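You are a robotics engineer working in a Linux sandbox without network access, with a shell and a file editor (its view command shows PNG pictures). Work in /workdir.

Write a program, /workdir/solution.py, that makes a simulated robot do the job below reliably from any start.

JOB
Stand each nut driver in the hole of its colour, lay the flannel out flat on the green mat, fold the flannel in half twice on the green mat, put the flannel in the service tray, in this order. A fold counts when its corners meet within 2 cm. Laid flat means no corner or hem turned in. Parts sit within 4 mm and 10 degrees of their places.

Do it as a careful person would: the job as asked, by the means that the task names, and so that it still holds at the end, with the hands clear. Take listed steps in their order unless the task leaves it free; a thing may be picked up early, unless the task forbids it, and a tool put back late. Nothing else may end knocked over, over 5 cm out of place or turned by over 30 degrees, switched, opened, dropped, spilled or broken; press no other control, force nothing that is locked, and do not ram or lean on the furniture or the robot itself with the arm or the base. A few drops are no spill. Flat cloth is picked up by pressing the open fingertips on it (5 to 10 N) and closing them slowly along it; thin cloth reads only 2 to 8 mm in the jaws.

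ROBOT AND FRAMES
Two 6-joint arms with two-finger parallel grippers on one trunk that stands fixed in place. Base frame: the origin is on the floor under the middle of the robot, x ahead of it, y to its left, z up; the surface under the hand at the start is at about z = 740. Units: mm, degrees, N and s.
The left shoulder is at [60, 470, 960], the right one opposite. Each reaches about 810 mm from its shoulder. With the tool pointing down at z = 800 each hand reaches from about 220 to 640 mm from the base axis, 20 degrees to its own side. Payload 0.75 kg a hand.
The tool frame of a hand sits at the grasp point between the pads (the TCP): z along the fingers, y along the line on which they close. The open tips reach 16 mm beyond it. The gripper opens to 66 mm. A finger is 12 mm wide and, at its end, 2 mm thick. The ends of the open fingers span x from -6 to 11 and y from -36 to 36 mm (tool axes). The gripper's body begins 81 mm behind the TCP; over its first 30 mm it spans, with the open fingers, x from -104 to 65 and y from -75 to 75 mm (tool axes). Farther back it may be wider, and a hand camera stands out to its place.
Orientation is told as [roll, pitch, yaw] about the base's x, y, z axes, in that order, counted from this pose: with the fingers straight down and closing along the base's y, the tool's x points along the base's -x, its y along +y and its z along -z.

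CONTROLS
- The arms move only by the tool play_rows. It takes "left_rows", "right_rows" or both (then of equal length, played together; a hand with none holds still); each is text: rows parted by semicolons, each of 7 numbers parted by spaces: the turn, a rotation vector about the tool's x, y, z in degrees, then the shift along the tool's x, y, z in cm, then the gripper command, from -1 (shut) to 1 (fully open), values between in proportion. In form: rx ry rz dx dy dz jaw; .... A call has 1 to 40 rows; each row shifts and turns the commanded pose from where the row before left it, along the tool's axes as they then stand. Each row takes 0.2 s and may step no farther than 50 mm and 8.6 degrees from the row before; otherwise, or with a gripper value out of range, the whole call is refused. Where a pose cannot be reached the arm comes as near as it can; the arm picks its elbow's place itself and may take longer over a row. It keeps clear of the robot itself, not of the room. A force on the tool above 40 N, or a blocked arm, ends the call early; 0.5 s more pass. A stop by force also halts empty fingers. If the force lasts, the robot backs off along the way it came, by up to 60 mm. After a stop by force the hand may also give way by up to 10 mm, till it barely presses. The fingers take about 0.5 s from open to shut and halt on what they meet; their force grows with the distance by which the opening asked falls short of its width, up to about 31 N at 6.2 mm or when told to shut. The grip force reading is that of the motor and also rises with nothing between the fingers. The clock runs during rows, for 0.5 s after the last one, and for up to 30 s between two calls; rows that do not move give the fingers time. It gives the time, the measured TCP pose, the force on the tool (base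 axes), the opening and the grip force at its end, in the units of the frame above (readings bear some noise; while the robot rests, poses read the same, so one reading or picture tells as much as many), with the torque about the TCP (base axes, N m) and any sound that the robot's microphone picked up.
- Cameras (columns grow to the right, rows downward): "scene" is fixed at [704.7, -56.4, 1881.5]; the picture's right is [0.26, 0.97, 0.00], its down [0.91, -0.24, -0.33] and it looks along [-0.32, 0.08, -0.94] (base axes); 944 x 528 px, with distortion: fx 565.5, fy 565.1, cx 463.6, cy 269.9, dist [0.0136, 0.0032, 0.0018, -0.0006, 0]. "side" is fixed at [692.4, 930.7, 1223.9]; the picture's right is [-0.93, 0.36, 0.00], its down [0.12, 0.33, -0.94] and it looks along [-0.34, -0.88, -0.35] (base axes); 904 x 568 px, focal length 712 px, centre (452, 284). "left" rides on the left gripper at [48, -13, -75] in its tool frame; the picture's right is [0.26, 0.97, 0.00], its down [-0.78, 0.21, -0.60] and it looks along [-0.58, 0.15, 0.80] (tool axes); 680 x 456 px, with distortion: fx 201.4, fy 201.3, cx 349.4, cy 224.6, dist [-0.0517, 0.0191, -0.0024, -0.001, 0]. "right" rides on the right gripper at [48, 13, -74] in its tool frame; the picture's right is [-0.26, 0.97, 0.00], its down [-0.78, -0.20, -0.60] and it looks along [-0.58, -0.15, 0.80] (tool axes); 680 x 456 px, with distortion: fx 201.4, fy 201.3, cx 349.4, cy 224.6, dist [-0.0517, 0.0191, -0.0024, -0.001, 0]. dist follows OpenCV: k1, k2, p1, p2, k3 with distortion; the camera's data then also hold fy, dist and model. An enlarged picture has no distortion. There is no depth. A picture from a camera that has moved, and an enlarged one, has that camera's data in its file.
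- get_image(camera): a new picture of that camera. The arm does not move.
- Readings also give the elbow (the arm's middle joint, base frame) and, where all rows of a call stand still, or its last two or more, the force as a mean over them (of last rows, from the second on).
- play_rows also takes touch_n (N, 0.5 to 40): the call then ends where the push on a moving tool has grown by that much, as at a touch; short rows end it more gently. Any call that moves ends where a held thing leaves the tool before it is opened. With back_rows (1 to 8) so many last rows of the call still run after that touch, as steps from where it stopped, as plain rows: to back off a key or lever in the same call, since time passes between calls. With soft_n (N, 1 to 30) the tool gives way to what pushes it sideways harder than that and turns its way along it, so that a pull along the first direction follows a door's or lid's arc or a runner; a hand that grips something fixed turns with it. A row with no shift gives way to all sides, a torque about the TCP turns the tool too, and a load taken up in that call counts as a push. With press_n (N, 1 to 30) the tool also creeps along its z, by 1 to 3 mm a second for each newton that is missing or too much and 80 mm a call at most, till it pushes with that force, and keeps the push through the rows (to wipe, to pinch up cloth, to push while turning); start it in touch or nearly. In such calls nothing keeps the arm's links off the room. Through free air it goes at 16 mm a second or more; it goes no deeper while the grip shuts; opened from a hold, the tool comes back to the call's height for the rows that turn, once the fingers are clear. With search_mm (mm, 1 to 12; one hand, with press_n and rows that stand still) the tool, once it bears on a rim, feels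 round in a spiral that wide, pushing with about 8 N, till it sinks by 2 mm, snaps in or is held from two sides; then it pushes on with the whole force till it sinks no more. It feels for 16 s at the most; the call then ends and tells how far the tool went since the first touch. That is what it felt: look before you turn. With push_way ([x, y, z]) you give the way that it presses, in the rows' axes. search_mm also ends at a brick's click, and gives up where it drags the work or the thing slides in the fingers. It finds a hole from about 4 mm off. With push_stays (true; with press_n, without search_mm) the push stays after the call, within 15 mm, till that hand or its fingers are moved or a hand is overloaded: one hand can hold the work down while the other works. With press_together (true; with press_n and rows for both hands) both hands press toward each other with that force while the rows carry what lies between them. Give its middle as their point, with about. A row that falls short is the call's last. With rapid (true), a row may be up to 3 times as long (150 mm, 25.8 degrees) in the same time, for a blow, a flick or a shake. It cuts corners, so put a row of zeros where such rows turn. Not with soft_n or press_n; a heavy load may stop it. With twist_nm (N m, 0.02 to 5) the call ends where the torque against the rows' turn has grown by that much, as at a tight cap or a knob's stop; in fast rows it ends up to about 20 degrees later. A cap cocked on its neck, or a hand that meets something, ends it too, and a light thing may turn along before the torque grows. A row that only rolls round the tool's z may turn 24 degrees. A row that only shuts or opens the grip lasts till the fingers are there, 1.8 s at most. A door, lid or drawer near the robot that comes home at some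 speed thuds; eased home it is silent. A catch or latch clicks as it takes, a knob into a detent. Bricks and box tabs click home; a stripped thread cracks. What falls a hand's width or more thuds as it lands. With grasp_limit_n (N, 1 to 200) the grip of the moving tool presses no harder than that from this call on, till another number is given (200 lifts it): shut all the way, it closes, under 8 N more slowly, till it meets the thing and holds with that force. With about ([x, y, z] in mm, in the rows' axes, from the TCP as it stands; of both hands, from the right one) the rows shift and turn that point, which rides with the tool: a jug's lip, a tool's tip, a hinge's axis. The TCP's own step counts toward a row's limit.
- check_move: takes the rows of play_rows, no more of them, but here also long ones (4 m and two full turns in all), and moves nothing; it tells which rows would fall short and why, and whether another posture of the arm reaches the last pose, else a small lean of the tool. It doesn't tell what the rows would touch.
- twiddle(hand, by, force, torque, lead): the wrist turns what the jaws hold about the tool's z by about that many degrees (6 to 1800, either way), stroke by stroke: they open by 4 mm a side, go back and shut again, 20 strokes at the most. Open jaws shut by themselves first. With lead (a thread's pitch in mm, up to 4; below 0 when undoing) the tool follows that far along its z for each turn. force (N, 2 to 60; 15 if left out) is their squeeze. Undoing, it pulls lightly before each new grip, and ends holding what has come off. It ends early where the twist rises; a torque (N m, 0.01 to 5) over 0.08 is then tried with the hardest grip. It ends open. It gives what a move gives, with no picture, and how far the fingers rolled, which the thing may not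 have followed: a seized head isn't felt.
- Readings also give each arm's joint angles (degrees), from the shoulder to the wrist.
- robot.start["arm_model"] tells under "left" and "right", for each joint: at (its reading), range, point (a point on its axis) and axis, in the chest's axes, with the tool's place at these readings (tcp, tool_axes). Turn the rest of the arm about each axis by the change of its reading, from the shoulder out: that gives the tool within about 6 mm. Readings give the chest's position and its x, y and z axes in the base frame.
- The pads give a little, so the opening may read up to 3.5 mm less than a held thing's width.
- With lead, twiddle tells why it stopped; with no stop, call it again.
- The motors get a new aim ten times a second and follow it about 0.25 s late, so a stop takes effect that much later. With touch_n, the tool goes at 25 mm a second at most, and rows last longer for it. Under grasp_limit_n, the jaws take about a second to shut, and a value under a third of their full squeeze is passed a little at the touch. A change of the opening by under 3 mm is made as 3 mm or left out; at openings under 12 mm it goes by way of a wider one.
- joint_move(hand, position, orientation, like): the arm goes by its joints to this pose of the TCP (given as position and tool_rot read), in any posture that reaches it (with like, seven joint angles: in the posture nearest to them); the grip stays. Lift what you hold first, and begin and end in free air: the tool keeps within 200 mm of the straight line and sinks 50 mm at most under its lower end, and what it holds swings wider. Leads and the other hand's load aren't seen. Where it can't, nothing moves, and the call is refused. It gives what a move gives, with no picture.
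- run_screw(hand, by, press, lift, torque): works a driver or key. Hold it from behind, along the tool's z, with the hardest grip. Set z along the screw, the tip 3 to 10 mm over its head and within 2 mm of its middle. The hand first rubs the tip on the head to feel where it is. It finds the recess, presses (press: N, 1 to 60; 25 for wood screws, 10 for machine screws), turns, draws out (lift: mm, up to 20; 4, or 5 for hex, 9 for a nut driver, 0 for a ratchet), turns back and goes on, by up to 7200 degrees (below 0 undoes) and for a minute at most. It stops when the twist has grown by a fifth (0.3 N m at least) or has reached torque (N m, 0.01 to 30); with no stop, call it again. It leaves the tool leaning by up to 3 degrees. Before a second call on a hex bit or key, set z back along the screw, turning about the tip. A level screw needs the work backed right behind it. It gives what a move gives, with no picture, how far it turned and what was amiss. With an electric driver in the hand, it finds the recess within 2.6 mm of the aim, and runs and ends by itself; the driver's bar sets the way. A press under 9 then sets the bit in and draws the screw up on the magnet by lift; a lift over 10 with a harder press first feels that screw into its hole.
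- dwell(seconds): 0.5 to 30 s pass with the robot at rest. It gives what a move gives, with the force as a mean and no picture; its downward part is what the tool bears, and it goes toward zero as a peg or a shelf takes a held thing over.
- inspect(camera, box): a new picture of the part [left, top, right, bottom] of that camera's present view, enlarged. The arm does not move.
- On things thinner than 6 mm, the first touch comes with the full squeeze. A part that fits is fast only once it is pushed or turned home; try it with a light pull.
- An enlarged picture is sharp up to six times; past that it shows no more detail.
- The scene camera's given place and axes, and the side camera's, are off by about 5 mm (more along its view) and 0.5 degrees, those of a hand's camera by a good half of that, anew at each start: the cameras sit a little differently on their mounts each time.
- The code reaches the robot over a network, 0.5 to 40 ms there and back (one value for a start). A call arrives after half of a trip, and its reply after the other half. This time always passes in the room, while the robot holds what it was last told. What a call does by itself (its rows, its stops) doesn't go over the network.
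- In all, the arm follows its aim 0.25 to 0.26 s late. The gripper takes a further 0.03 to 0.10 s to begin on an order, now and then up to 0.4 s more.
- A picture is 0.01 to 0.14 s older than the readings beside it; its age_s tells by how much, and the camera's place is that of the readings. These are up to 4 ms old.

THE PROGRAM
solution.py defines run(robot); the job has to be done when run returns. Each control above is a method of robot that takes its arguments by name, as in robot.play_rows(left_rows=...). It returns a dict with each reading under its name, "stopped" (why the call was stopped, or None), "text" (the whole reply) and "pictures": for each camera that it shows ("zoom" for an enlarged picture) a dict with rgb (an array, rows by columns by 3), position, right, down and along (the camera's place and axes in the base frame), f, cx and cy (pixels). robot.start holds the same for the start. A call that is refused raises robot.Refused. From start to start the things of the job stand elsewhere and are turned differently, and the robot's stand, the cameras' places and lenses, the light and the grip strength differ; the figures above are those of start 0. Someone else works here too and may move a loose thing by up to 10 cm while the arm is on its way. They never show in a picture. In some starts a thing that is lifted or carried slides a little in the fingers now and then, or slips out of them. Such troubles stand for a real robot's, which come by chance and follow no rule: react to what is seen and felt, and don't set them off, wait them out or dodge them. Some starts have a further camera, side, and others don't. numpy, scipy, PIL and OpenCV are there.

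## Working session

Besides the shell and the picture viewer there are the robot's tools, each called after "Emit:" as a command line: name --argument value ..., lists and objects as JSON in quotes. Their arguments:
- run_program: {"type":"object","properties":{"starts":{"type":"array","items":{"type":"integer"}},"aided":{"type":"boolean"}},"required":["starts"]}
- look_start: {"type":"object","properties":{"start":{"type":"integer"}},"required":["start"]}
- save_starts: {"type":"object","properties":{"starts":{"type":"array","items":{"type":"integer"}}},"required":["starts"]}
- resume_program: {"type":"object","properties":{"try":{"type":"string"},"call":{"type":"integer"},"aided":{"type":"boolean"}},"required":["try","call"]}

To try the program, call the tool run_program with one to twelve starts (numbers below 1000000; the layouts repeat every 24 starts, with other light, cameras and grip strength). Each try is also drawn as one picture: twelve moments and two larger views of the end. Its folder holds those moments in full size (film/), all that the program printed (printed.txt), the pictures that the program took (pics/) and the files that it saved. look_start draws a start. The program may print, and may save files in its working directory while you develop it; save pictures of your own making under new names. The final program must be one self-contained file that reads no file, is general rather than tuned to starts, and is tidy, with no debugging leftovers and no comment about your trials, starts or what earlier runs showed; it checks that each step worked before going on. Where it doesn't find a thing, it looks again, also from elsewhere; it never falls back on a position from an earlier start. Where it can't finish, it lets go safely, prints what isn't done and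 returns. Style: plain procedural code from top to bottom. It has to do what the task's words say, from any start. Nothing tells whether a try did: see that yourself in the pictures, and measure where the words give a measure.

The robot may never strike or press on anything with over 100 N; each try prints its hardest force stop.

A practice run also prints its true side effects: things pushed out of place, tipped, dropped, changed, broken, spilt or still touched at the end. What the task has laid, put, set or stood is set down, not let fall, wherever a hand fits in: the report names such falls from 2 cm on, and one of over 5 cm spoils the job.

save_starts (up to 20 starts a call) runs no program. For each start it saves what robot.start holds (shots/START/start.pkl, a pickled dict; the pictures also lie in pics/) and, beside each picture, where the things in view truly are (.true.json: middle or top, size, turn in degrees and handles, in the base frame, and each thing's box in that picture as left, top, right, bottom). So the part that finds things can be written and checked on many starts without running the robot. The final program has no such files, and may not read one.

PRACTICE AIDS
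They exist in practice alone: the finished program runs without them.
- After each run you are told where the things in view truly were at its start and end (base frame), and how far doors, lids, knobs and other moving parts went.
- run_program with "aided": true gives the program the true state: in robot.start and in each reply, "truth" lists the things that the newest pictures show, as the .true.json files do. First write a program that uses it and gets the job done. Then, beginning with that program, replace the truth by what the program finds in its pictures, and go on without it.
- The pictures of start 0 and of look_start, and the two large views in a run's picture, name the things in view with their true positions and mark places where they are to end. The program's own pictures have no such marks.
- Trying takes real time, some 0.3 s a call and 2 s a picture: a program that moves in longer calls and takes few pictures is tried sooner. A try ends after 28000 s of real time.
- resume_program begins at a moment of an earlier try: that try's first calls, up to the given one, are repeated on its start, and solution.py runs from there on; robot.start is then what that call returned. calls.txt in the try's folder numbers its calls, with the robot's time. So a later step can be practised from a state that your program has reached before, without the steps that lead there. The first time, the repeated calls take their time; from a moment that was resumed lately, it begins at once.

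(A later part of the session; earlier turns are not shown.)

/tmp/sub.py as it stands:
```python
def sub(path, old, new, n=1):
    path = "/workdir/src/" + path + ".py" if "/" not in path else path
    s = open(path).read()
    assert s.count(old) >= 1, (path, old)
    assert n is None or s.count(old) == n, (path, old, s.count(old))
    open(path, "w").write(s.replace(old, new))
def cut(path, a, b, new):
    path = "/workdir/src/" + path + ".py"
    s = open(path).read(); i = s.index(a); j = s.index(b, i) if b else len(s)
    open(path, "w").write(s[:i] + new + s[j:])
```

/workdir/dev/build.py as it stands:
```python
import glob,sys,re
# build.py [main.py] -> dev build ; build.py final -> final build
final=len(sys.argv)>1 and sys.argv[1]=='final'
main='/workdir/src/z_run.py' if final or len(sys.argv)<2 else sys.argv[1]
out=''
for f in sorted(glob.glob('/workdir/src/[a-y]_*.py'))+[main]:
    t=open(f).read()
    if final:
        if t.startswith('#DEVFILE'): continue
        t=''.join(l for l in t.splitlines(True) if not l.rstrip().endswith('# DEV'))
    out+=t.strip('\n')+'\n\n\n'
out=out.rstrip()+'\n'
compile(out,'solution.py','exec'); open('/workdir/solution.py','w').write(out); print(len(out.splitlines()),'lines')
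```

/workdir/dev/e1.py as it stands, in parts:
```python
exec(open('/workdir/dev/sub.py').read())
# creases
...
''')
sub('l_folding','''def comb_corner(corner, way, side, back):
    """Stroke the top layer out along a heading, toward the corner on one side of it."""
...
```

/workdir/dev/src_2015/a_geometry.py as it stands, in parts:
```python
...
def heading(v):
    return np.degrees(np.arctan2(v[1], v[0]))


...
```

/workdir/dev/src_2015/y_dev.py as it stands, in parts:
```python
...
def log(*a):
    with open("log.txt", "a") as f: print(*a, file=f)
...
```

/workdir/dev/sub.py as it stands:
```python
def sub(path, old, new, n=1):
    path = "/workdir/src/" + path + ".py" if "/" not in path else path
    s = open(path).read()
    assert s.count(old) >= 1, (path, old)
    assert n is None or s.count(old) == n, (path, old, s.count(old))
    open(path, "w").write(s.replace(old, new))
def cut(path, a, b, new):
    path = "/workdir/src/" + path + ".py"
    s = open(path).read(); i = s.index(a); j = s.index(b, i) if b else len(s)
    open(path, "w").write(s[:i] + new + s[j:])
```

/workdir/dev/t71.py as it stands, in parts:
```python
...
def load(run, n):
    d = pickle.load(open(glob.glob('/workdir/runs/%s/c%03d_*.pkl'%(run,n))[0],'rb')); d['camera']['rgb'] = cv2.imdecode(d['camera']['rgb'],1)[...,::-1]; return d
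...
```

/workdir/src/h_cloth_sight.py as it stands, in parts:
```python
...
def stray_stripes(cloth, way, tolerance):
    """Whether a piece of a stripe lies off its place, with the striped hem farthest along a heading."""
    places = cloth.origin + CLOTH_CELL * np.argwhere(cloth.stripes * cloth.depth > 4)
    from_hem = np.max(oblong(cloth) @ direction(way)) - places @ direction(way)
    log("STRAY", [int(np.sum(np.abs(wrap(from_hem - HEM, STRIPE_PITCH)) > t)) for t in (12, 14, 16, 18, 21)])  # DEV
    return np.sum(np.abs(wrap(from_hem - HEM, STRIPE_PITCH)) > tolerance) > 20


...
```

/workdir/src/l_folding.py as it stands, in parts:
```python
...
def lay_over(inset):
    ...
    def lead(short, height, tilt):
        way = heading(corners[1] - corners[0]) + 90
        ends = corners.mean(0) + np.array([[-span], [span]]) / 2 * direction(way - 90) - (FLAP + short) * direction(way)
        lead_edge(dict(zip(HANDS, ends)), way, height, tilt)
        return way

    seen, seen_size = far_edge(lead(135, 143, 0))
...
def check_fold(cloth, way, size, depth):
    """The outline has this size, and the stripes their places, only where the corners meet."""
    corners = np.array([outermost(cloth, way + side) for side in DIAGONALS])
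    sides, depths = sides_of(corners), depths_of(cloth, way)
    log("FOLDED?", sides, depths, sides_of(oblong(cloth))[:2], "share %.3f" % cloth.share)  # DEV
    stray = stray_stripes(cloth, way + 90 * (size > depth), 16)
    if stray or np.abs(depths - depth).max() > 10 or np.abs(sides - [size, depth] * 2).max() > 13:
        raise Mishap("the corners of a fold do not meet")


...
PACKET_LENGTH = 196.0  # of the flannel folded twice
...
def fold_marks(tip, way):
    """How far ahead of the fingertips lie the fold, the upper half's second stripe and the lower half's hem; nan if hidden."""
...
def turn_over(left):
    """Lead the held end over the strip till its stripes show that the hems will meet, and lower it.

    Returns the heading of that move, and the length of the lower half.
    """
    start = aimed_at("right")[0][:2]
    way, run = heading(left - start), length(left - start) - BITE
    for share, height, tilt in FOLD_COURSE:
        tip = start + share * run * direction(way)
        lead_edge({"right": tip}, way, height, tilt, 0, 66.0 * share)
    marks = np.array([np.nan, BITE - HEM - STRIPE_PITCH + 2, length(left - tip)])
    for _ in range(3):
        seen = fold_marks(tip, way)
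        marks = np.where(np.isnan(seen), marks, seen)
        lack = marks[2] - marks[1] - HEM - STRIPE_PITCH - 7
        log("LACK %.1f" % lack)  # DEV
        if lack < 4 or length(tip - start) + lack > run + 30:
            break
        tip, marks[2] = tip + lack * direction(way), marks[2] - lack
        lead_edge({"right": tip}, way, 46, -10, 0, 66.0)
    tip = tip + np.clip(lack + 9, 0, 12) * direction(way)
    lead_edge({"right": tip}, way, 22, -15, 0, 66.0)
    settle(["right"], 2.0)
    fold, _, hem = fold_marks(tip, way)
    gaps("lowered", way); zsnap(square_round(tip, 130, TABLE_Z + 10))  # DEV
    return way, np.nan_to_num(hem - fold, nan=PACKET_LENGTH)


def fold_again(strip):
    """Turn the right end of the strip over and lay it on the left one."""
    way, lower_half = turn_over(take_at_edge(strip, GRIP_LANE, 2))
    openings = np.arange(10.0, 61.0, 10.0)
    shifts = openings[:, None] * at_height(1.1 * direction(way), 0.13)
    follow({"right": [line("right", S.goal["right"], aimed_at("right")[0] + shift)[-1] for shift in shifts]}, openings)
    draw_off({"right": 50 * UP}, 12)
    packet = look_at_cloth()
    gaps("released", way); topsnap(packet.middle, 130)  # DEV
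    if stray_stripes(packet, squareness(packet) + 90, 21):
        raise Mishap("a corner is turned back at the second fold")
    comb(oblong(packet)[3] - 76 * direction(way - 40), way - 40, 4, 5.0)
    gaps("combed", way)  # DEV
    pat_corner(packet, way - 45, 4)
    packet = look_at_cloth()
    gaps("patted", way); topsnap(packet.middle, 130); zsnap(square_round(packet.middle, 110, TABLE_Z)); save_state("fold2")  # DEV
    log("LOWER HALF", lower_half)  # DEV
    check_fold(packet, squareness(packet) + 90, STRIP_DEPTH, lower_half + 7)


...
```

```bash
cd /workdir; cat src/k_spreading.py
```

```text
# ---------------------------------------------------------------- spreading the flannel
# Hung from a corner, the flannel has a stretch of its far hem level, next to the far end of a long edge.
# Stretched between these two, it hangs flat, with the other long edge free.

HANGING_Z = 1390.0
FLAP = 36.0  # how far a held edge lies beyond the fingertips when it is put down
HANG = SHORT_SIDE - FLAP  # from the fingertips down to the free edge, held by a long edge


def take_corner(cloth, useless):
    """With the right hand, pinch the flannel where it looks most like a true corner, but not near a useless place."""
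    failed = []
    for _ in range(5):
        plans = []
        for corner in cloth.corners + [SimpleNamespace(place=cloth.middle, likeness=-0.5)]:
            plan = plan_pinch("right", cloth, corner.place, failed)
            if plan:
                worth = corner.likeness + length(corner.place - cloth.middle) / 800 - plan.cost / 100
                plans.append((worth - (useless is not None and length(plan.spot - useless) < 110), plan))
        if not plans:
            break
        log("take worth %.2f cost %.0f" % (max(w for w, _ in plans), max(plans, key=lambda rated: rated[0])[1].cost))  # DEV
        plan = max(plans, key=lambda rated: rated[0])[1]
        if pinch(plan, cloth, 75.0 if cloth.share < 0.35 else 35.0):
            return
        let_go(["right"])
        cloth, failed = look_at_cloth(), failed + [plan.yaw]
    raise Mishap("the right hand could not pinch the flannel")


def hanging_spot():
    """A spot well inside the mat over which both hands can work."""
    local = np.stack(np.mgrid[-110:1:10, -110:201:10], -1).reshape(-1, 2)
    spots = from_frame(S.mat, local)
    return spots[np.argmin(distance_from("right", spots) + 3 * (distance_from("left", spots) - 720).clip(0)
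                           + 2 * (330 - spots[:, 0]).clip(0) + (local - [-20, 0]) ** 2 @ [0.01, 0.004])]


def pointing(hand, place, lean, twist):
    """The posture at a place with the fingers leaning away from the shoulder, or None."""
    options = postures(hand, place, tool_axes(bearing(hand, place), lean) @ about_z(-twist), TIP, 1)
    return next((q for q in options if abs(q[3]) < 90 and q[2] > 28), None)


def roll_to(hand, angle):
    """Turn the wrist's last joint, and let the flannel come to rest."""
    q = np.r_[S.goal[hand][:5], angle]
    carry({hand: list(np.linspace(S.goal[hand], q, int(abs(angle - S.goal[hand][5]) / 8) + 2)) + [q] * 4})


def sight_hem(stands, steepest):
    """Look from both stands of the left hand for the best spot on a level hem; None unless it is seen twice."""
    top, cameras, found = now_at("right")[0], [take_picture("left")], None
    facing = bearing("left", top)
    for _ in range(4):
        stands.reverse()
        follow({"left": line("left", S.goal["left"], *tool_pose("left", stands[0], TIP), step=20) + [stands[0]]})
        cameras.append(take_picture("left"))
        spots = [spot for spot in hem_spots(sorted(cameras[-2:], key=lambda camera: camera["position"][2]), top, facing)
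                 if spot.slope < steepest and abs(spot.slant) < 35 and spot.contrast > 0.4 and 285 < spot.depth < 395]
        before, found = found, min(spots, key=lambda spot: spot.depth + spot.slope + 0.2 * abs(spot.slant), default=None)
        if found is None:
            return None
        log("hem", found.place, "depth %.0f slope %.0f slant %.0f contrast %.1f" % (found.depth, found.slope, found.slant, found.contrast))  # DEV
        if before and min(length(spot.place - before.place) for spot in spots) < 5:
            return found
    return None


def grip_hem(spot):
    """From below, get the left hand's fingers round a hanging hem and shut them; returns whether they hold it."""
    forward = at_height(direction(bearing("left", spot.place)), 0)
    options = (pointing("left", spot.place + 8 * (forward + UP), lean, 90) for lean in range(135, 109, -5))
    q = next((q for q in options if q is not None), None)
    if q is None:
        return False
    place, axes = tool_pose("left", q, TIP)
    before = line("left", q, place - 65 * axes[:, 2])[-1]
    follow({"left": swing("left", S.goal["left"], before)}, 44.0)
    settle(["left"], 2.0)
    move("left", place, axes, step=14)
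    set_opening(["left"], 0.0, 3)
    move("left", place - 45 * forward, step=14)
    log("HELD hem", holds_cloth("left"), width("left"), "lean %.0f" % np.degrees(np.arccos(-axes[2, 2]))); snap(); take_picture("left")  # DEV
    return holds_cloth("left")


def catch_hem():
    """Hang the flannel from the right hand and turn it till the left hand can take its level hem."""
    spot = hanging_spot()
    top, facing = at_height(spot, HANGING_Z), bearing("left", spot)
    roll = 160.0 * np.sign(S.goal["right"][5])
    glide([{"right": above_mat(aimed_at("right")[0], 200)}, {"right": top}], {"right": bearing("right", spot) - 0.9 * roll})
    stands = [pointing("left", at_height(spot - 200 * direction(facing), HANGING_Z - depth), 97, 0) for depth in (400, 350)]
    travel("left", stands[0], FULLY_OPEN, 930)
    settle(["left"], 4.0)
    for turn, share in enumerate(np.r_[1:-1.1:-0.25, -0.6:1.1:0.4]):
        roll_to("right", share * roll)
        hem = sight_hem(stands, 12 if turn < 9 else 22)
        if hem and grip_hem(hem):
            return True
        if hem:
            move("left", aimed_at("left")[0] - at_height(50 * direction(facing), 30), opening=FULLY_OPEN)
            follow({"left": swing("left", S.goal["left"], stands[0])})
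    snap()  # DEV
    return False


def trail_out():
    """Draw the flannel that hangs from the right hand along the mat, so that its lowest corner lies bare; returns where it lets go."""
    park(["left"], mat_corners(10))
    start, end = from_frame(S.mat, [[-20, 130], [-40, -170]])
    start = end + unit(start - end) * min(300, 300 - (distance_from("right", start) - 640))
    glide([{"right": above_mat(start, 500)}, {"right": above_mat(0.8 * start + 0.2 * end, 420)}, {"right": above_mat(end, 130)}])
    let_go(["right"])
    return end


def farthest_left(height, side):
    """How far along the mat the left hand can carry the flannel at a height."""
    xs = np.arange(-200.0, 241.0, 4.0)
    reached = distance_from("left", from_frame(S.mat, np.c_[xs, np.full(len(xs), side)])) < reach_at("left", height)
    return xs[reached].max(initial=xs[0])


def home_side():
    """How far left on the mat the flannel is to lie: the more so, the farther the mat is from the left shoulder."""
    return np.interp(distance_from("left", S.mat), [720, 860], [196, 222])


def near_limit():
    """How near the robot an edge may lie on the mat and still be taken."""
    return max(-188.0, 238 - S.mat[0])


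def lay_away(span, side, height=HANG + 16):
    """Lay the flannel that hangs roughly by a long edge down away from the robot, so that its free edge lies nearest."""
    start = max(230 - S.mat[0], -205)
    while farthest_left(110, side) < start + 225:
        side += 5
    run = min(290.0, farthest_left(110, side) - start)
    station = lambda x, height: abreast(from_frame(S.mat, [start + x, side]), span, height)
    glide([station(10, height + 40), station(0, height)])
    set_opening(HANDS, 0.0, 4)
    glide([station(200, height - 100)], step=36)
    glide([station(run, 110)], step=18)
    let_go(HANDS)


def open_up(cloth, useless):
    """Get a long edge of the flannel to lie on the near side of the mat; failing that, returns where the useless grip lies."""
    take_corner(cloth, useless)
    if not catch_hem():
        return trail_out()
    end = abreast(from_frame(S.mat, [-100, home_side() - 35]), 290, 390)
    halfway = {hand: (aimed_at(hand)[0] + end[hand]) / 2 for hand in HANDS}
    halfway["right"] += 60 * unit(halfway["right"] - halfway["left"])
    glide([halfway, end])
    span = stretch() - 6
    lay_away(span, home_side() - 18 + min(span - 382, 0), HANG)
    return None


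def plan_hem_grip(hand, grip):
    """How to sweep up an edge that lies on the mat, a little askew if the reach needs that; None if out of reach."""
    if to_frame(S.mat, grip.place)[0] < 9 - MAT_HALF[0]:
        return None
    ways = grip.inward + np.array([0, 8, 16, 24, -10])
    return next(filter(None, (plan_sweep(hand, grip.place, way, facing(hand, grip.place, way + 90)) for way in ways)), None)


def handy_place(hand, grip):
    """Where a spot on the near side of the flannel has to lie for a hand to take it."""
    x, y = max(280 - S.mat[0], -181), to_frame(S.mat, grip.place)[1]
    if hand == "left":
        y = min(home_side() - grip.beyond, 200)
        while y < 199 and distance_from(hand, from_frame(S.mat, [x, y])) > 670:
            y += 2
    return from_frame(S.mat, [x, y])


def take_near_side(cloth):
    """Slide the ends of the near side to where the hands can take them, and take them; returns the grips and their plans."""
    for _ in range(6):
        grips = near_grips(cloth)
        if not grips:
            break
        plans = [plan_hem_grip(hand, grips[hand]) for hand in HANDS]
        if all(plans) and sweep(plans, cloth):
            return grips, plans
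        if not all(plans):
            hand = HANDS[bool(plans[0])]
            place = grips[hand].place
            slide(cloth, place + np.arange(40, 200, 5)[:, None] * unit(cloth.middle - place), handy_place(hand, grips[hand]) - place)
        cloth = look_at_cloth()
    raise Mishap("the near side of the flannel is out of reach")


def lift_edge(cloth):
    """Take the near side by its ends and stretch it in the air along the mat; returns the span, and where the left hand is."""
    grips, plans = take_near_side(cloth)
    side = home_side() - grips["left"].beyond
    hang_up(from_frame(S.mat, [-90, side]), HANG + 62, {plan.hand: S.mat[2] + plan.yaw - plan.inward for plan in plans})
    return stretch(), side


def lay_out(span, side):
    """Lay the flannel that hangs by a long edge flat toward the robot, till that edge falls open over the table's."""
    station = lambda x, height: abreast(from_frame(S.mat, [x, side]), span, height)
    run = HANG + 45
    far = min(near_limit() - 50 + FLAP + run, farthest_left(HANG + 25, side))
    near = max(far - run, 212 - S.mat[0])
    log("LAY OUT far %.0f near %.0f short %.0f" % (far, near, near - far + run))  # DEV
    glide([station(far, HANG + 44)])
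    settle(HANDS, 5.0)
    glide([station(far - 5, HANG + 18), station(far - 45, HANG - 14)], step=18)
    glide([station(near + 55, 62)], step=18)
    lead_edge(station(near, 0), S.mat[2] + 180, 19, 0)
    leave_edge()


def shift_on_to_mat(cloth, depth):
    """The least shift that brings the flannel wholly on to the mat. Its near edge may hang over the table's."""
    corners = to_frame(S.mat, four_corners(cloth))
    if corners[:2, 0].min() < -MAT_HALF[0] - 12:
        corners[:2, 0] = corners[2:, 0] - depth
    low, high = np.array([near_limit(), 3 - MAT_HALF[1]]), MAT_HALF - 3
    return about_z(S.mat[2])[:2, :2] @ np.clip(0, low - corners.min(0), high - corners.max(0))


def slide_flat(cloth, shift):
    """Slide the flannel from as near its leading side as a hand reaches; returns how it then lies."""
    slide(cloth, cloth.middle + np.arange(130, -1, -10)[:, None] * unit(shift), shift)
    return look_at_cloth()


def slide_on_to_mat(cloth, depth):
    """Slide the flannel that lies flat and this deep wholly on to the mat; returns how it then lies."""
    for _ in range(3):
        shift = shift_on_to_mat(cloth, depth)
        if length(shift) < 6:
            break
        cloth = slide_flat(cloth, shift + 5 * unit(shift))
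    return cloth


def smooth_out(cloth):
    """Slide the flannel that has been laid out on to the mat, and flatten its corners; returns how it then lies."""
    cloth = slide_on_to_mat(cloth, SHORT_SIDE)
    if cloth.share > 0.93 and unevenness(cloth) > 0.7:
        for corner, way in zip(oblong(cloth), squareness(cloth) + np.array(DIAGONALS)):
            lack = (corner - outermost(cloth, way)) @ direction(way)
            log("corner lack %.0f" % lack)  # DEV
            if 10 < lack < 38:
                comb(corner - (2 * lack + 18) * direction(way), way, 1, 3.0)
        cloth = look_at_cloth()
    for least, ways in ((0.7, DIAGONALS[:2]), (1.0, DIAGONALS[2:])):
        if least < unevenness(cloth) < 1.8:
            for way in ways:
                pat_corner(cloth, S.mat[2] + way, 1)
            cloth = look_at_cloth()
    return cloth


def spread_flannel(folded):
    """Get the flannel flat on the mat, a long edge toward the robot; returns how it lies."""
    laid_out, layings, useless = False, 0, None
    for _ in range(30):
        cloth = look_at_cloth()
        save_state("round%d" % S.count)  # DEV
        if laid_out and cloth.share > 0.6 or unevenness(cloth) < 1.8:
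            cloth = smooth_out(cloth)
            if unevenness(cloth) < 1 and length(shift_on_to_mat(cloth, SHORT_SIDE)) < 10:
                return cloth
        try:
            grips = near_grips(cloth)
            log("GRIPS", [(g.place, int(g.inward), int(g.beyond)) for g in grips.values()], grips and side_is_straight(cloth, grips))  # DEV
            if layings < 5 and not folded and grips and side_is_straight(cloth, grips):
                # A hem that is turned under comes out only when it hangs free, so the edges take turns.
                laid_out = not laid_out and length(grips["left"].place - grips["right"].place) > LONG_SIDE - 77
                layings += 1
                log("DO", "lay_out" if laid_out else "lay_away")  # DEV
                (lay_out if laid_out else lay_away)(*lift_edge(cloth))
            else:
                laid_out, layings, folded = False, 0, False
                log("DO open_up")  # DEV
                useless = open_up(cloth, useless)
        except Mishap as mishap:
            tell_of(mishap)
            laid_out = False
            put_down()
    raise Trouble("the flannel could not be laid flat")
```

```bash
cd /workdir; cat src/j_cloth_moves.py; cat src/i_hanging_sight.py
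```

```text
# ---------------------------------------------------------------- handling the flannel

PINCH_OPENING, SWEEP_OPENING, HANDS_APART = 38.0, 44.0, 235.0
SWEEP_TILTS = (1.5, -1.0, 4.0, -3.0)  # a hand goes on to the next after a miss
PATS = np.array([[26, 26], [9, 30], [30, 9], [9, 9]])  # how far from a corner, along both its edges


class Mishap(Trouble):
    """The flannel was missed or lost, and has to be looked at afresh."""


def tell_of(mishap):
    log("MISHAP", sys._getframe(1).f_code.co_name, mishap)  # DEV
    print("At %.0f s: %s; trying again." % (S.last["t"], mishap))


def reaching(hand, place, twist):
    """The posture at a place with the fingers leaning outward no more than is needed, or None."""
    for lean in range(0, 100, 2):
        axes = tool_axes(bearing(hand, place), lean) @ about_z(-twist)
        for q in postures(hand, place, axes, TIP, 1):
            if q[2] > 36 and abs(q[3]) < 90:
                return q
    return None


def reach_at(hand, height):
    """How far from its shoulder a hand can carry the flannel at a height above the mat."""
    for radius in range(min(810, int(700 + height)), 500, -5):
        if reaching(hand, at_height(SHOULDER[hand][:2] + [radius, 0], TABLE_Z + height), 0) is not None:
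            break
    return radius - 5.0


def yaw_of(hand):
    """Where the hand would face if its lean away from the shoulder were taken out."""
    place, axes = aimed_at(hand)
    side = at_height(across(direction(bearing(hand, place))), 0)
    return bearing(hand, place) + np.degrees(np.arctan2(side @ -axes[:, 0], side @ axes[:, 1]))


def holds_cloth(hand):
    return 0.7 < width(hand) < 25


def carry(paths):
    """Follow paths with the flannel. The fingers hardly feel it, so only the next look tells whether it was lost."""
    for _ in range(4):
        stopped = follow(paths)
        if not stopped or all(np.abs(path[-1] - S.reading[hand]).max() < 4 for hand, path in paths.items()):
            return
        if "left the tool" not in stopped:
            break
        done = np.argmin(sum(length(np.array(path) - S.reading[hand]) for hand, path in paths.items()))
        paths = {hand: path[done + 1:] or path[-1:] for hand, path in paths.items()}
        for hand in paths:
            anchor(hand)
    raise Mishap(stopped)


def glide(stations, yaws=None, step=26.0):
    """Carry the flannel through stations, each with a place for every hand, leaning as the reach needs."""
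    routes = {hand: np.array([aimed_at(hand)[0]] + [station[hand] for station in stations]) for hand in stations[0]}
    run = np.r_[0, np.cumsum(np.max([length(np.diff(places, axis=0)) for places in routes.values()], 0) + 1e-6)]
    first = {hand: yaw_of(hand) for hand in routes}
    spin = {hand: wrap(yaws[hand] - first[hand]) if yaws else 0.0 for hand in routes}
    count = int(max(run[-1] / step, *(abs(angle) / 7 for angle in spin.values()))) + 1
    paths = {}
    for hand, places in routes.items():
        q, paths[hand] = S.goal[hand], []
        for share in np.arange(1, count + 1) / count:
            place = np.array([np.interp(share * run[-1], run, places[:, i]) for i in range(3)])
            twist = np.clip(first[hand] + share * spin[hand] - bearing(hand, place), -150, 150)
            ideal, axes = reaching(hand, place, twist), tool_pose(hand, q)[1]
            turn = np.zeros(3) if ideal is None else turn_of(axes.T @ tool_pose(hand, ideal)[1])
            q = solve_near(hand, place, axes @ turned(turn * min(1.0, 14.0 / (length(turn) + 1e-9))), q)
            paths[hand].append(q)
    carry(paths)


def above_mat(place, height):
    return at_height(place, TABLE_Z + height)


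def abreast(left, span, height, way=None):
    """A station with the left hand over a place and the right hand a span from it, by default along the mat."""
    way = S.mat[2] - 90 if way is None else way
    return {"left": above_mat(left, height), "right": above_mat(left[:2] + span * direction(way), height)}


def span_of(where=now_at):
    return length(where("left")[0] - where("right")[0])


def hang_up(left, height, yaws):
    """Raise the flannel that both hands hold, till it hangs between them along the mat."""
    start, gap = aimed_at("left")[0], aimed_at("right")[0] - aimed_at("left")[0]
    span, way = max(length(gap) - 20, HANDS_APART), heading(gap)
    glide([abreast(start[:2] + share ** 2 * (left - start[:2]), span, 60 + np.sqrt(share) * (height - 60),
                   way + share * wrap(S.mat[2] - 90 - way)) for share in (0.1, 0.3, 0.5, 0.75, 1)], yaws)


def stretch():
    """Part the hands till the flannel holds them back; returns the span at which it is just straight."""
    left = aimed_at("left")[0]
    slack = np.clip(span_of(aimed_at) - span_of(), -4, 4)
    while span_of(aimed_at) - span_of() < slack + 8:
        if span_of() > LONG_SIDE + 45:
            raise Mishap("the flannel does not hang between the hands")
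        glide([abreast(left, span_of(aimed_at) + 13, left[2] - TABLE_Z)])
    log("SPAN", span_of()); snap()  # DEV
    return span_of()


def tipped(axes, toward, angle):
    """These axes, turned so that the fingertips point more toward a heading."""
    return turned(angle * at_height(direction(toward - 90), 0)) @ axes


def low_pose(hand, spots, yaw, toward=0.0, tilt=0.0, ground=TABLE_Z, most=48):
    """The least lean with which the fingertips can touch the ground at these spots, or None."""
    outward = 1 if abs(wrap(yaw - bearing(hand, spots[0]))) <= 90 else -1
    for lean in range(0, most + 1, 4):
        axes = tipped(tool_axes(yaw, outward * lean), toward, tilt)
        options = [[q for q in postures(hand, at_height(spot, ground - 6), axes, TIP, 1)
                    if q[2] > 34 and abs(q[3]) < 100 and headroom(hand, q, ground=TABLE_Z - 20) > 0] for spot in spots]
        if all(options):
            return SimpleNamespace(hand=hand, spot=spots[0], yaw=yaw, lean=lean, axes=axes, ground=ground, posture=options[0][0])
    return None


def facing(hand, place, line_heading):
    """Of the two ways along a line, the one that leads away from the shoulder."""
    return bearing(hand, place) + wrap(line_heading - bearing(hand, place), 180)


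def plan_pinch(hand, cloth, target, shun=()):
    """Where and how both fingers can press on the cloth nearest to a target; None if out of reach."""
    grid = target + np.stack(np.mgrid[-60:61:2, -60:61:2], -1).reshape(-1, 2)
    grid = grid[within(S.mat, (-MAT_HALF, MAT_HALF), grid, -3)]
    feet = np.array([[x, y] for x in (-5, 5) for y in (-PINCH_OPENING / 2 - 1.5, PINCH_OPENING / 2 + 1.5)])
    plans = []
    for turn in np.arange(-90, 90, 7.5) if len(grid) else []:
        yaw = bearing(hand, target) + turn
        cramped = value_at(cloth, cloth.depth, grid[:, None] + from_frame(np.array([0, 0, yaw]), feet)).min(1) < 4
        plan = not cramped.all() and low_pose(hand, [grid[np.argmin(length(grid - target) + 1000 * cramped)]], yaw)
        if plan and arms_apart(hand, plan.posture) > 38:
            plan.cost = length(plan.spot - target) + 0.25 * plan.lean + 0.04 * abs(turn)
            plan.cost += sum(max(0.0, 20 - 0.5 * abs(wrap(yaw - failed, 180))) for failed in shun)
            plans.append(plan)
    return min(plans, key=lambda plan: plan.cost, default=None)


def plan_sweep(hand, edge, inward, yaw):
    """How one finger, on the mat before an edge, can sweep all layers up against the other; None if out of reach."""
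    spots = [edge + (share * SWEEP_OPENING - 6) * direction(inward) for share in (0.5, 1)]
    plan = low_pose(hand, spots, yaw, inward, SWEEP_TILTS[S.misses[hand] % len(SWEEP_TILTS)])
    if plan:
        plan.inward = inward
    return plan


def hover(plans, cloth, opening, top):
    """Bring the open fingers over their spots; returns whether the flannel still lies as it was seen."""
    for plan in plans:
        travel(plan.hand, line(plan.hand, plan.posture, above_mat(plan.spot, top + 20))[-1], opening, TABLE_Z + top + 80)
    settle([plan.hand for plan in plans], 2.0)
    return lies_as_before(cloth)


def close_on_cloth(plans, paths, openings, press, regrips=0):
    """Shut the fingers while they press on the mat and follow their paths, and lift them; returns whether that went through.

    The grip stays weak where the last bit of the order is left out; only opening a little cures that.
    """
    down = list(unit(sum(plan.axes.T @ -UP for plan in plans)))
    stopped = follow(paths, openings, press_n=press, push_way=down)
    if stopped and "left the tool" in stopped:
        stopped = follow({hand: path[-4:] for hand, path in paths.items()}, 0.0, press_n=press, push_way=down)
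    if stopped:
        log("CLOSE STOPPED")  # DEV
        let_go(list(paths), openings[0])
        return False
    for _ in range(regrips):
        weak = [hand for hand in paths if S.last[hand + "_grasp_force"] < 12 and width(hand) < 5]
        if weak:
            follow({hand: [S.goal[hand]] * 4 for hand in weak}, [10, 0, 0, 0], press_n=4.0, push_way=down)
    log("GRIP", [(plan.hand, int(plan.yaw), plan.lean, plan.spot, now_at(plan.hand)[0], width(plan.hand)) for plan in plans])  # DEV
    draw_off({hand: 38 * UP for hand in paths}, 9)
    for hand in paths:
        anchor(hand)
    log("HELD", "sweep" if hasattr(plans[0], "inward") else "pinch", [(width(hand), int(S.last[hand + "_grasp_force"])) for hand in paths])  # DEV
    return True


def pinch(plan, cloth, top):
    """Pinch up a ridge of the top layer; returns whether that worked."""
    if not hover([plan], cloth, PINCH_OPENING, top):
        return False
    move(plan.hand, at_height(plan.spot, plan.ground + 2), plan.axes, step=7)
    openings = PINCH_OPENING * np.r_[1, np.linspace(1, 0, 6), 0]
    return close_on_cloth([plan], {plan.hand: [S.goal[plan.hand]] * 8}, openings, 7.0) and holds_cloth(plan.hand)


def sweep(plans, cloth):
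    """Take an edge, with all its layers, between the fingers; returns whether that worked."""
    shares, paths = np.r_[0, 0, np.linspace(0, 0.7, 8), 1, 1, 1, 1], {}
    if not hover(plans, cloth, SWEEP_OPENING, 20.0):
        return False
    follow({plan.hand: line(plan.hand, S.goal[plan.hand], above_mat(plan.spot, 4), count=6) for plan in plans})
    for plan in plans:
        q, paths[plan.hand] = S.goal[plan.hand], []
        for share in shares:
            place = above_mat(plan.spot + share * SWEEP_OPENING / 2 * direction(plan.inward), 4)
            q = solve_near(plan.hand, place, tipped(plan.axes, plan.inward, 6.0 * share ** 1.5), q)
            paths[plan.hand].append(q)
    if not close_on_cloth(plans, paths, SWEEP_OPENING * (1 - shares), 4.0, 3):
        return False
    empty = [hand for hand in HANDS if width(hand) < 0.4]
    for hand in empty:
        S.misses[hand] += 1
    if empty:
        log("SWEEP MISSED", empty, S.misses); tipsnap(half=60)  # DEV
        draw_off({hand: -20 * UP for hand in HANDS}, 9)
        leave_edge()
    return not empty


def draw_off(shifts, step):
    follow({hand: line(hand, S.goal[hand], aimed_at(hand)[0] + shift, step=step) for hand, shift in shifts.items()})


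def press_along(plan, cloth, shift, turn, height=4.0):
    """Press both fingertips on the flannel as planned, and slide and turn it."""
    if hover([plan], cloth, FULLY_OPEN, 20.0 + height):
        hand = plan.hand
        move(hand, above_mat(plan.spot, height), step=7)
        path = line(hand, S.goal[hand], above_mat(plan.spot + shift + 6 * unit(shift), height), about_z(turn) @ plan.axes, step=8)
        follow({hand: [S.goal[hand]] * 3 + path}, press_n=3.0, push_way=list(plan.axes.T @ -UP))
        draw_off({hand: 60 * UP}, 12)


def slide(cloth, spots, shift, turn=0.0):
    """Slide the flannel along the mat and turn it, by the first of these spots that is in reach."""
    spots = [spot for spot in spots if value_at(cloth, cloth.depth, spot) > 42]
    plans = (low_pose(hand, [spot, spot + shift], bearing(hand, spot + shift) - turn / 2) for spot in spots for hand in HANDS[::-1])
    plan = next(filter(None, plans), None)
    log("slide", shift, turn, plan and (plan.hand, plan.spot, plan.lean))  # DEV
    if plan:
        press_along(plan, cloth, shift, turn)


def let_go(hands, opening=30.0):
    """Open the fingers where they are and draw them up out of the cloth."""
    set_opening(hands, opening)
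    draw_off({hand: 60 * UP for hand in hands}, 15)


def lead_edge(ends, way, height, tilt, most=48, ahead=0.0):
    """Lead a held edge along a heading to each hand's place, the fingertips trailing by a tilt as far as the reach allows."""
    poses = {}
    for hand, end in ends.items():
        yaw = yaw_of(hand) + wrap(way + 90 - yaw_of(hand), 180)
        spots = [end[:2], end[:2] + ahead * direction(way)]
        options = (low_pose(hand, spots, yaw, way + 180, less, TABLE_Z + height + 4, most) for less in range(tilt, -61, -5))
        pose = next(filter(None, options), None)
        poses[hand] = (above_mat(end, height), pose.axes if pose else None)
        log("lead edge", hand, to_frame(S.mat, end), height, tilt, pose and (pose.lean, int(np.degrees(np.arcsin(-pose.axes[:2, 2] @ direction(way))))))  # DEV
    count = max(len(line(hand, S.goal[hand], *poses[hand], step=14)) for hand in ends)
    carry({hand: line(hand, S.goal[hand], *poses[hand], count=count) for hand in ends})


def leave_edge(hands=HANDS):
    """Open the fingers while they rise, so that the edge springs flat."""
    follow({hand: line(hand, S.goal[hand], aimed_at(hand)[0] + 12 * UP, count=5) for hand in hands}, [12, 24, 40, 56, 64])
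    draw_off({hand: 30 * UP for hand in hands}, 12)


def come_over(spots, poses, height):
    """Bring the shut fingertips over the first of these spots, in the first pose that reaches all; returns that, or None."""
    hands = HANDS if to_frame(S.mat, spots[0])[1] > 60 else HANDS[::-1]
    plan = next(filter(None, (low_pose(hand, spots, *pose) for hand in hands for pose in poses(hand))), None)
    log("come over", len(spots), to_frame(S.mat, spots[0]), plan and (plan.hand, plan.lean))  # DEV
    if plan:
        if arms_apart(plan.hand, plan.posture) < 60:
            park([other_hand(plan.hand)], mat_corners(10))
        travel(plan.hand, line(plan.hand, plan.posture, above_mat(plan.spot, height))[-1], 0.0, TABLE_Z + 60)
        settle([plan.hand], 2.0)
    return plan


def comb(start, way, layers, tilt):
    """Hold the top layer down with one finger; with the other, raised by a tilt, stroke out along a heading what is turned in."""
    plan = come_over([start, start + FULLY_OPEN / 2 * direction(way)], lambda hand: [(facing(hand, start, way + 90), way, tilt)], 40)
    if plan:
        hand, openings = plan.hand, np.r_[0, 0, np.linspace(0, FULLY_OPEN, 8), FULLY_OPEN]
        height = 3 + 2 * layers
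        move(hand, above_mat(start, height), step=8)
        places = (above_mat(start + half * direction(way), height + half * np.radians(tilt)) for half in openings / 2)
        follow({hand: [line(hand, S.goal[hand], place)[-1] for place in places]}, openings, press_n=3.0, push_way=list(plan.axes.T @ -UP))
        draw_off({hand: 45 * UP}, 12)
        anchor(hand)


def pat(spots, layers):
    """Pat these spots with the shut fingertips, so that creases lie flat."""
    plan = come_over(spots, lambda hand: [(bearing(hand, spots[0]), S.mat[2] + 180, tilt) for tilt in (0, 10, 20, 30)], 32)
    if plan:
        path = [S.goal[plan.hand]]
        for spot in spots:
            low = np.interp(distance_from(plan.hand, spot), [240, 450], [1, -5])  # the arm is stiffer near its shoulder
            for height in (32, 32, 20, 10, low + 5, low, low, 10, 24, 32):
                path += line(plan.hand, path[-1], above_mat(spot, height + 2 * (layers - 1)), plan.axes)
        follow({plan.hand: path[3:]})
        move(plan.hand, above_mat(spots[-1], 70), step=20, opening=30.0)


def pat_corner(cloth, way, layers):
    """Pat the corner that lies farthest along a heading."""
    pat(outermost(cloth, way) - PATS @ [direction(way - 45), direction(way + 45)], layers)


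def put_down():
    """After a mishap, lower whatever may still hang in the fingers on to the mat and let it go."""
    hands = [hand for hand in HANDS if S.opening[hand] == 0]
    spots = from_frame(S.mat, np.linspace([-40, 0], [-150, 190], 20))
    for _ in range(2):
        try:
            for hand in hands:
                anchor(hand)
            if hands and max(aimed_at(hand)[0][2] for hand in hands) > TABLE_Z + 70:
                spot = spots[np.argmax(distance_from(hands[0], spots) < 730)]
                if len(hands) == 2:
                    spot = from_frame(S.mat, np.maximum(to_frame(S.mat, spot), [-200, HANDS_APART / 2]))
                stations = (abreast(spot, HANDS_APART * (len(hands) - 1), height) for height in (300, 60))
                glide([{hand: station[hand] for hand in hands} for station in stations])
            break
        except Mishap:
            continue
    let_go(hands or HANDS)




# ---------------------------------------------------------------- seeing the hanging flannel

def upright_view(camera, top, facing):
    """The picture laid on an upright plane under a place: colours and places, indexed by depth and width."""
    depths, widths = np.arange(210.0, 470.0), np.arange(-130.0, 130.0)
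    places = top - depths[:, None, None] * UP + widths[:, None] * at_height(direction(facing - 90), 0)
    return cv2.GaussianBlur(sample(camera["rgb"].astype(np.float32), project(camera, places)), (0, 0), 1.5, sigmaY=0.8), places


def level_stripes(view):
    """Each red stripe that runs across a view between yellow cloth, as its row in every column or nan."""
    red, green, blue = np.moveaxis(view, -1, 0)
    hue = (green - blue) / np.maximum(red - blue, 0.3 * red + 3)
    beside = np.minimum(np.roll(hue, 9, 0), np.roll(hue, -9, 0))
    ridge = (beside - hue) * (beside > 0.5) * (red > blue + 8)
    labels, count = ndimage.label(ridge > 0.16)
    stripes = []
    for label in range(1, count + 1):
        weights = (ridge - 0.15) * (labels == label)
        thickness = (weights > 0).sum(0)
        rows = np.arange(len(view)) @ weights / (weights.sum(0) + 1e-9)
        rows[(thickness < 3) | (thickness > 14)] = np.nan
        if np.isfinite(rows).sum() >= 22:
            stripes.append(rows)
    return stripes


def hem_contrast(view, rows):
    """How sharply the picture changes a hem's width below a stripe, in each column."""
    below = np.nan_to_num(rows)[:, None] + np.arange(8, 42)
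    levels = np.log(sample(view, np.stack([np.broadcast_to(np.arange(len(rows))[:, None], below.shape), below], -1)) + 8)
    return np.abs(levels[:, 5:] - levels[:, :-5]).max((1, 2))


def crossing(origins, rays):
    """The points nearest to pairs of sight lines."""
    gap, cosine = origins[1] - origins[0], np.sum(rays[0] * rays[1], -1)
    return origins[0] + rays[0] * ((rays[0] @ gap - cosine * (rays[1] @ gap)) / (1 - cosine ** 2))[:, None]


def hem_spots(cameras, top, facing):
    """Spots on the stripe of a hem that hangs level before two cameras, one above the other."""
    views, places = zip(*(upright_view(camera, top, facing) for camera in cameras))
    eyes, others, spots = [camera["position"] for camera in cameras], level_stripes(views[1]), []
    for rows in level_stripes(views[0]):
        curves = []
        for other in others:
            shared = np.flatnonzero(np.isfinite(rows + other))
            overlap = len(shared) / np.sum(np.isfinite(rows) | np.isfinite(other))
            if len(shared) >= 22 and overlap > 0.4:
                rays = [unit(places[0][0, shared] - found[shared, None] * UP - eye) for found, eye in zip((rows, other), eyes)]
                curve = ndimage.gaussian_filter1d(crossing(eyes, rays), 2.0, 0, mode="nearest")
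                if np.median(length((curve - top)[:, :2])) < 125:
                    curves.append((overlap, shared, curve))
        if curves:
            _, shared, curve = max(curves, key=lambda match: match[0])
            contrast = hem_contrast(views[0], rows)[shared]
            for i in range(10, len(curve) - 10, 3):
                around = slice(max(0, i - 16), i + 17)
                way = unit(curve[around][-3:].mean(0) - curve[around][:3].mean(0))
                spots.append(SimpleNamespace(place=curve[i], depth=length(curve[i] - top), contrast=np.median(contrast[around]),
                                             slope=abs(np.degrees(np.arcsin(way @ unit(curve[i] - top)))),
                                             slant=wrap(heading(way) - facing + 90), margin=min(i, len(curve) - i)))
    return spots
```

```bash
cd /workdir; cat dev/t96.py; timeout 300 python3 dev/t96.py 2>&1 | tail -60
```

```text
exec(open('/workdir/dev/lib.py').read())
res=[]
def log(*a): res.append(a)
def rate(cloth,way,size,depth):
    res.clear()
    try: check_fold(cloth,way,size,depth); ok='ok '
    except Mishap: ok='REJ'
    f=[r for r in res if r[0]=='FOLDED?'][0]; s=[r for r in res if r[0]=='STRAY'][0]
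    return '%s sides%s depths%s stray%s'%(ok,(f[1]-[size,depth]*2).round().astype(int),(f[2]-depth).round().astype(int),s[1])
rows=[]
for f in sorted(glob.glob('/workdir/runs/10[56]_start*/log.txt')):
    L=open(f,errors='ignore').read().split('\n'); d=os.path.dirname(f); last=None; gap=None; low=None
    for i,l in enumerate(L):
        if l.startswith('cloth share'): last=[x for x in L[i-3:i] if 'pic c' in x][-1].split()[-1]
        if l.startswith('GAPS'): gap=l
        if l.startswith('LOWER HALF'): low=float(l.split()[-1])
        if l.startswith('FOLDED?') or l.startswith('GAPS2 released'):
            p=load_pic(d+'/'+last+'.pkl'); camera_at=lambda *a: p.camera; tray='look' in gap
            c=cloth_in(p.camera,from_frame(S.mat,[0,200]) if tray else S.mat[:2],MAT_HALF+130,TABLE_Z+3); w=squareness(c)
            g=int(gap.split('3d')[1].split()[0])
            if g>60: continue
            if gap.startswith('GAPS1'): rows.append((1,g,d[-3:],rate(c,w,LONG_SIDE,STRIP_DEPTH)))
            elif tray: rows.append((4,g,d[-3:],rate(c,w-90,STRIP_DEPTH,PACKET_LENGTH)))
            elif 'released' in gap: rows.append((2,g,d[-3:],rate(c,w+90,STRIP_DEPTH,PACKET_LENGTH).split('stray')[1]))
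            else: rows.append((3,g,d[-3:],rate(c,w+90,STRIP_DEPTH,(low or 193)+7)+' low %s'%(low and round(low))))
for r in sorted(rows): print(*r)
1 12 108 ok  sides[-4  1  5  5] depths[2 2] stray[0, 0, 0, 0, 0]
1 12 128 ok  sides[-3  4  8  0] depths[-1  3] stray[0, 0, 0, 0, 0]
1 12 130 ok  sides[-3  4  5 -4] depths[1 3] stray[0, 0, 0, 0, 0]
1 13 114 ok  sides[ 5  0  4 -2] depths[0 4] stray[0, 0, 0, 0, 0]
1 14 127 ok  sides[ 5 -6  7  0] depths[2 4] stray[0, 0, 0, 0, 0]
1 14 134 ok  sides[ 8  1  3 -2] depths[3 5] stray[6, 0, 0, 0, 0]
1 16 111 ok  sides[5 5 1 2] depths[3 5] stray[0, 0, 0, 0, 0]
1 19 122 REJ sides[  3   4   7 -18] depths[-2  5] stray[303, 84, 6, 0, 0]
1 26 134 REJ sides[-14  -7 -13   0] depths[ -4 -34] stray[61, 6, 0, 0, 0]
1 30 125 ok  sides[ 6  6  4 -3] depths[0 6] stray[0, 0, 0, 0, 0]
1 36 128 ok  sides[ 5  2 -4  0] depths[-1  2] stray[14, 10, 2, 0, 0]
2 10 111 [618, 370, 144, 23, 0]
2 11 114 [515, 304, 134, 10, 0]
2 13 116 [598, 366, 173, 69, 7]
2 13 123 [0, 0, 0, 0, 0]
2 13 140 [97, 7, 0, 0, 0]
2 14 140 [104, 24, 0, 0, 0]
2 16 109 [0, 0, 0, 0, 0]
2 16 121 [0, 0, 0, 0, 0]
2 16 127 [86, 9, 0, 0, 0]
2 16 134 [0, 0, 0, 0, 0]
2 17 120 [6, 0, 0, 0, 0]
2 17 128 [0, 0, 0, 0, 0]
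2 18 101 [0, 0, 0, 0, 0]
2 19 103 [0, 0, 0, 0, 0]
2 21 114 [356, 176, 73, 9, 0]
2 21 130 [0, 0, 0, 0, 0]
2 22 125 [0, 0, 0, 0, 0]
2 24 108 [62, 12, 0, 0, 0]
2 24 110 [0, 0, 0, 0, 0]
2 34 107 [0, 0, 0, 0, 0]
2 37 141 [4, 0, 0, 0, 0]
3 9 121 ok  sides[  4 -10   4 -11] depths[ -7 -10] stray[0, 0, 0, 0, 0] low 200
3 10 114 REJ sides[ 1 -2 -3 -6] depths[-2  3] stray[486, 275, 106, 17, 0] low None
3 10 120 ok  sides[ 3 -5 -1 -9] depths[-6 -3] stray[0, 0, 0, 0, 0] low 196
3 11 111 REJ sides[ 2 -5 -1 -5] depths[-1  7] stray[666, 441, 198, 32, 0] low None
3 11 123 ok  sides[ 2  1 -3  0] depths[2 6] stray[0, 0, 0, 0, 0] low 188
3 12 127 ok  sides[  2  -9  -4 -12] depths[-9 -8] stray[124, 23, 0, 0, 0] low 198
3 12 128 ok  sides[ 1 -9  1 -9] depths[-7 -9] stray[0, 0, 0, 0, 0] low 199
3 12 140 ok  sides[ 2  3 -1 -2] depths[ 3 10] stray[73, 18, 0, 0, 0] low 189
3 13 125 ok  sides[ 1 -9  2 -9] depths[-6 -4] stray[0, 0, 0, 0, 0] low 197
3 13 134 ok  sides[ 2  0 -4  2] depths[3 2] stray[0, 0, 0, 0, 0] low 193
3 14 140 ok  sides[ 1  3 -1  1] depths[6 9] stray[70, 1, 0, 0, 0] low 187
3 15 116 REJ sides[ 2 -5 -2 -6] depths[ 0 -2] stray[652, 456, 242, 91, 8] low None
3 15 130 ok  sides[ 2 -2 -4 -8] depths[-4  0] stray[1, 0, 0, 0, 0] low 196
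3 16 141 ok  sides[ 2 -8 -1 -8] depths[-7 -2] stray[0, 0, 0, 0, 0] low 197
3 17 109 ok  sides[4 2 2 1] depths[3 3] stray[0, 0, 0, 0, 0] low None
3 18 101 ok  sides[ 2  1  4 -2] depths[3 5] stray[0, 0, 0, 0, 0] low None
3 18 103 ok  sides[ 2  0 -1  1] depths[4 3] stray[0, 0, 0, 0, 0] low None
3 18 108 ok  sides[ 2  3 -1 -3] depths[ 1 10] stray[120, 45, 6, 0, 0] low None
3 21 114 REJ sides[ 1  0 -9 -6] depths[-2  4] stray[337, 139, 43, 5, 0] low None
3 25 110 ok  sides[ 6 11  1  3] depths[3 8] stray[0, 0, 0, 0, 0] low None
3 37 107 REJ sides[ 2 21  0 20] depths[19 17] stray[0, 0, 0, 0, 0] low None
4 9 123 ok  sides[-1 -4  3 -6] depths[-3 -2] stray[0, 0, 0, 0, 0]
4 10 120 ok  sides[-2 -5  2 -3] depths[ 0 -1] stray[0, 0, 0, 0, 0]
4 12 125 ok  sides[-4 -7  1 -3] depths[-3 -5] stray[0, 0, 0, 0, 0]
4 15 128 ok  sides[ 0 -5  1 -3] depths[-2  0] stray[0, 0, 0, 0, 0]
4 16 141 ok  sides[-5 -1 -2 -8] depths[-6  1] stray[0, 0, 0, 0, 0]
4 17 121 ok  sides[-3  0  0  0] depths[3 3] stray[467, 211, 15, 0, 0]
4 36 109 REJ sides[-3 10 -2 -5] depths[-4 10] stray[763, 707, 641, 509, 333]
```

```bash
cd /workdir; python3 - <<'E'
exec(open('/workdir/dev/sub.py').read())
sub('l_folding','''    stray = stray_stripes(cloth, way + 90 * (size > depth), 16)
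    if stray or np.abs(depths - depth).max() > 10 or np.abs(sides - [size, depth] * 2).max() > 13:
''','''    if stray_stripes(cloth, way + 90 * (size > depth), 19) or np.abs(np.r_[depths - depth, sides - [size, depth] * 2]).max() > 11:
''')
sub('l_folding','''    """Lead the held end over the strip till its stripes show that the hems will meet, and lower it.

    Returns the heading of that move, and the length of the lower half.
    """
''','''    """Lead the held end over the strip till its stripes show that the hems will meet, and lower it; returns that heading."""
''')
sub('l_folding','''    fold, _, hem = fold_marks(tip, way)
''','''    fold_marks(tip, way)  # DEV
''')
sub('l_folding','''    return way, np.nan_to_num(hem - fold, nan=PACKET_LENGTH)
''','''    return way
''')
sub('l_folding','way, lower_half = turn_over(','way = turn_over(')
sub('l_folding','''    log("LOWER HALF", lower_half)  # DEV
''','')
sub('l_folding','STRIP_DEPTH, lower_half + 7)','STRIP_DEPTH, PACKET_LENGTH + 3)')
E
python3 dev/build.py; (time timeout 500 python3 dev/t61.py 0 14 10 7 3) 2>&1 | tail -30; grep -n "standing" src/*.py; ls shots | head -3; python3 - <<'E'
import json,glob
f=sorted(glob.glob('/workdir/shots/0/pics/*scene.true.json'))[0]
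for o in (lambda d: d if isinstance(d,list) else d.get('things',d))(json.load(open(f))): print({k:v for k,v in o.items() if k in('name','middle','top','size','turn')})
E
```

```text
2811 lines
layout 0
   wanted -30 side 173 inset 24
   over 2 ('r', 0)   over 2 ('l', 0)   over 4 ('l', 0)   over 4 ('r', 0)   over 8 ('r', 0)   over 2 ('r', 0)   over 4 ('l', 12)Traceback (most recent call last):
  File "/workdir/dev/t61.py", line 26, in <module>
    take_at_edge(packet, 83, -32); draw_on_to_wall()
    ~~~~~~~~~~~~^^^^^^^^^^^^^^^^^
  File "/workdir/src/l_folding.py", line 208, in take_at_edge
    cloth, left, right = slide_to_edge(cloth, lane, OVERHANGS[layers])
                                                    ~~~~~~~~~^^^^^^^^
KeyError: -32

real	0m2.406s
user	0m2.432s
sys	0m0.187s
src/d_motion.py:31:    S.robot, S.reading, S.tray, S.standing, S.lying = robot, {}, None, set(), {}
src/d_motion.py:205:        for colour in S.standing:
src/f_drivers.py:165:def plan_standing(hand, hole, tip, way, start):
src/f_drivers.py:205:    handles = np.reshape([at_height(S.holes[colour], z) for colour in S.standing for z in (820, 845, 868)], (-1, 3))
src/f_drivers.py:227:    """The best grip for standing a driver in its hole or, failing that, for laying it handier."""
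src/f_drivers.py:230:        standing = plan_standing(grip.hand, S.holes[colour], grip.point + GRIP_TO_TIP * grip.way, grip.way, grip.posture)
src/f_drivers.py:231:        if standing:
src/f_drivers.py:232:            grip.cost, grip.stands = grip.cost + standing[0] + 0.4 * abs(grip.lean - 26), True
src/g_standing.py:6:               for colour in COLOURS if colour not in S.standing}
src/g_standing.py:157:    plan = plan_standing(hand, hole, grip.tip, grip.way, S.goal[hand])
src/g_standing.py:172:            S.standing.add(colour)
src/g_standing.py:184:            if colour in S.standing:
src/g_standing.py:192:        if len(S.standing) == len(COLOURS):
src/g_standing.py:194:    raise Trouble("not standing: " + ", ".join(colour for colour in COLOURS if colour not in S.standing))
src/z_run.py:12:    steps = [("finding the mat and the holes", survey), ("standing the nut drivers", stand_drivers),
0
1
10
{'name': 'service tray', 'size': [330.0, 292.0, 58.0]}
{'name': 'red nut driver', 'size': [24.0, 20.0, 126.0]}
{'name': 'orange nut driver', 'size': [24.0, 20.0, 126.0]}
{'name': 'yellow nut driver', 'size': [24.0, 20.0, 126.0]}
{'name': 'green nut driver', 'size': [24.0, 20.0, 126.0]}
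{'name': 'blue nut driver', 'size': [24.0, 20.0, 126.0]}
{'name': 'black nut driver', 'size': [24.0, 20.0, 126.0]}
{'name': 'flannel'}
{'name': 'green mat', 'top': [440.0, -128.0, 740.0], 'size': [470.0, 400.0]}
{'name': 'service tray', 'top': [392.0, 282.0, 746.0], 'size': [314.0, 234.0]}
```

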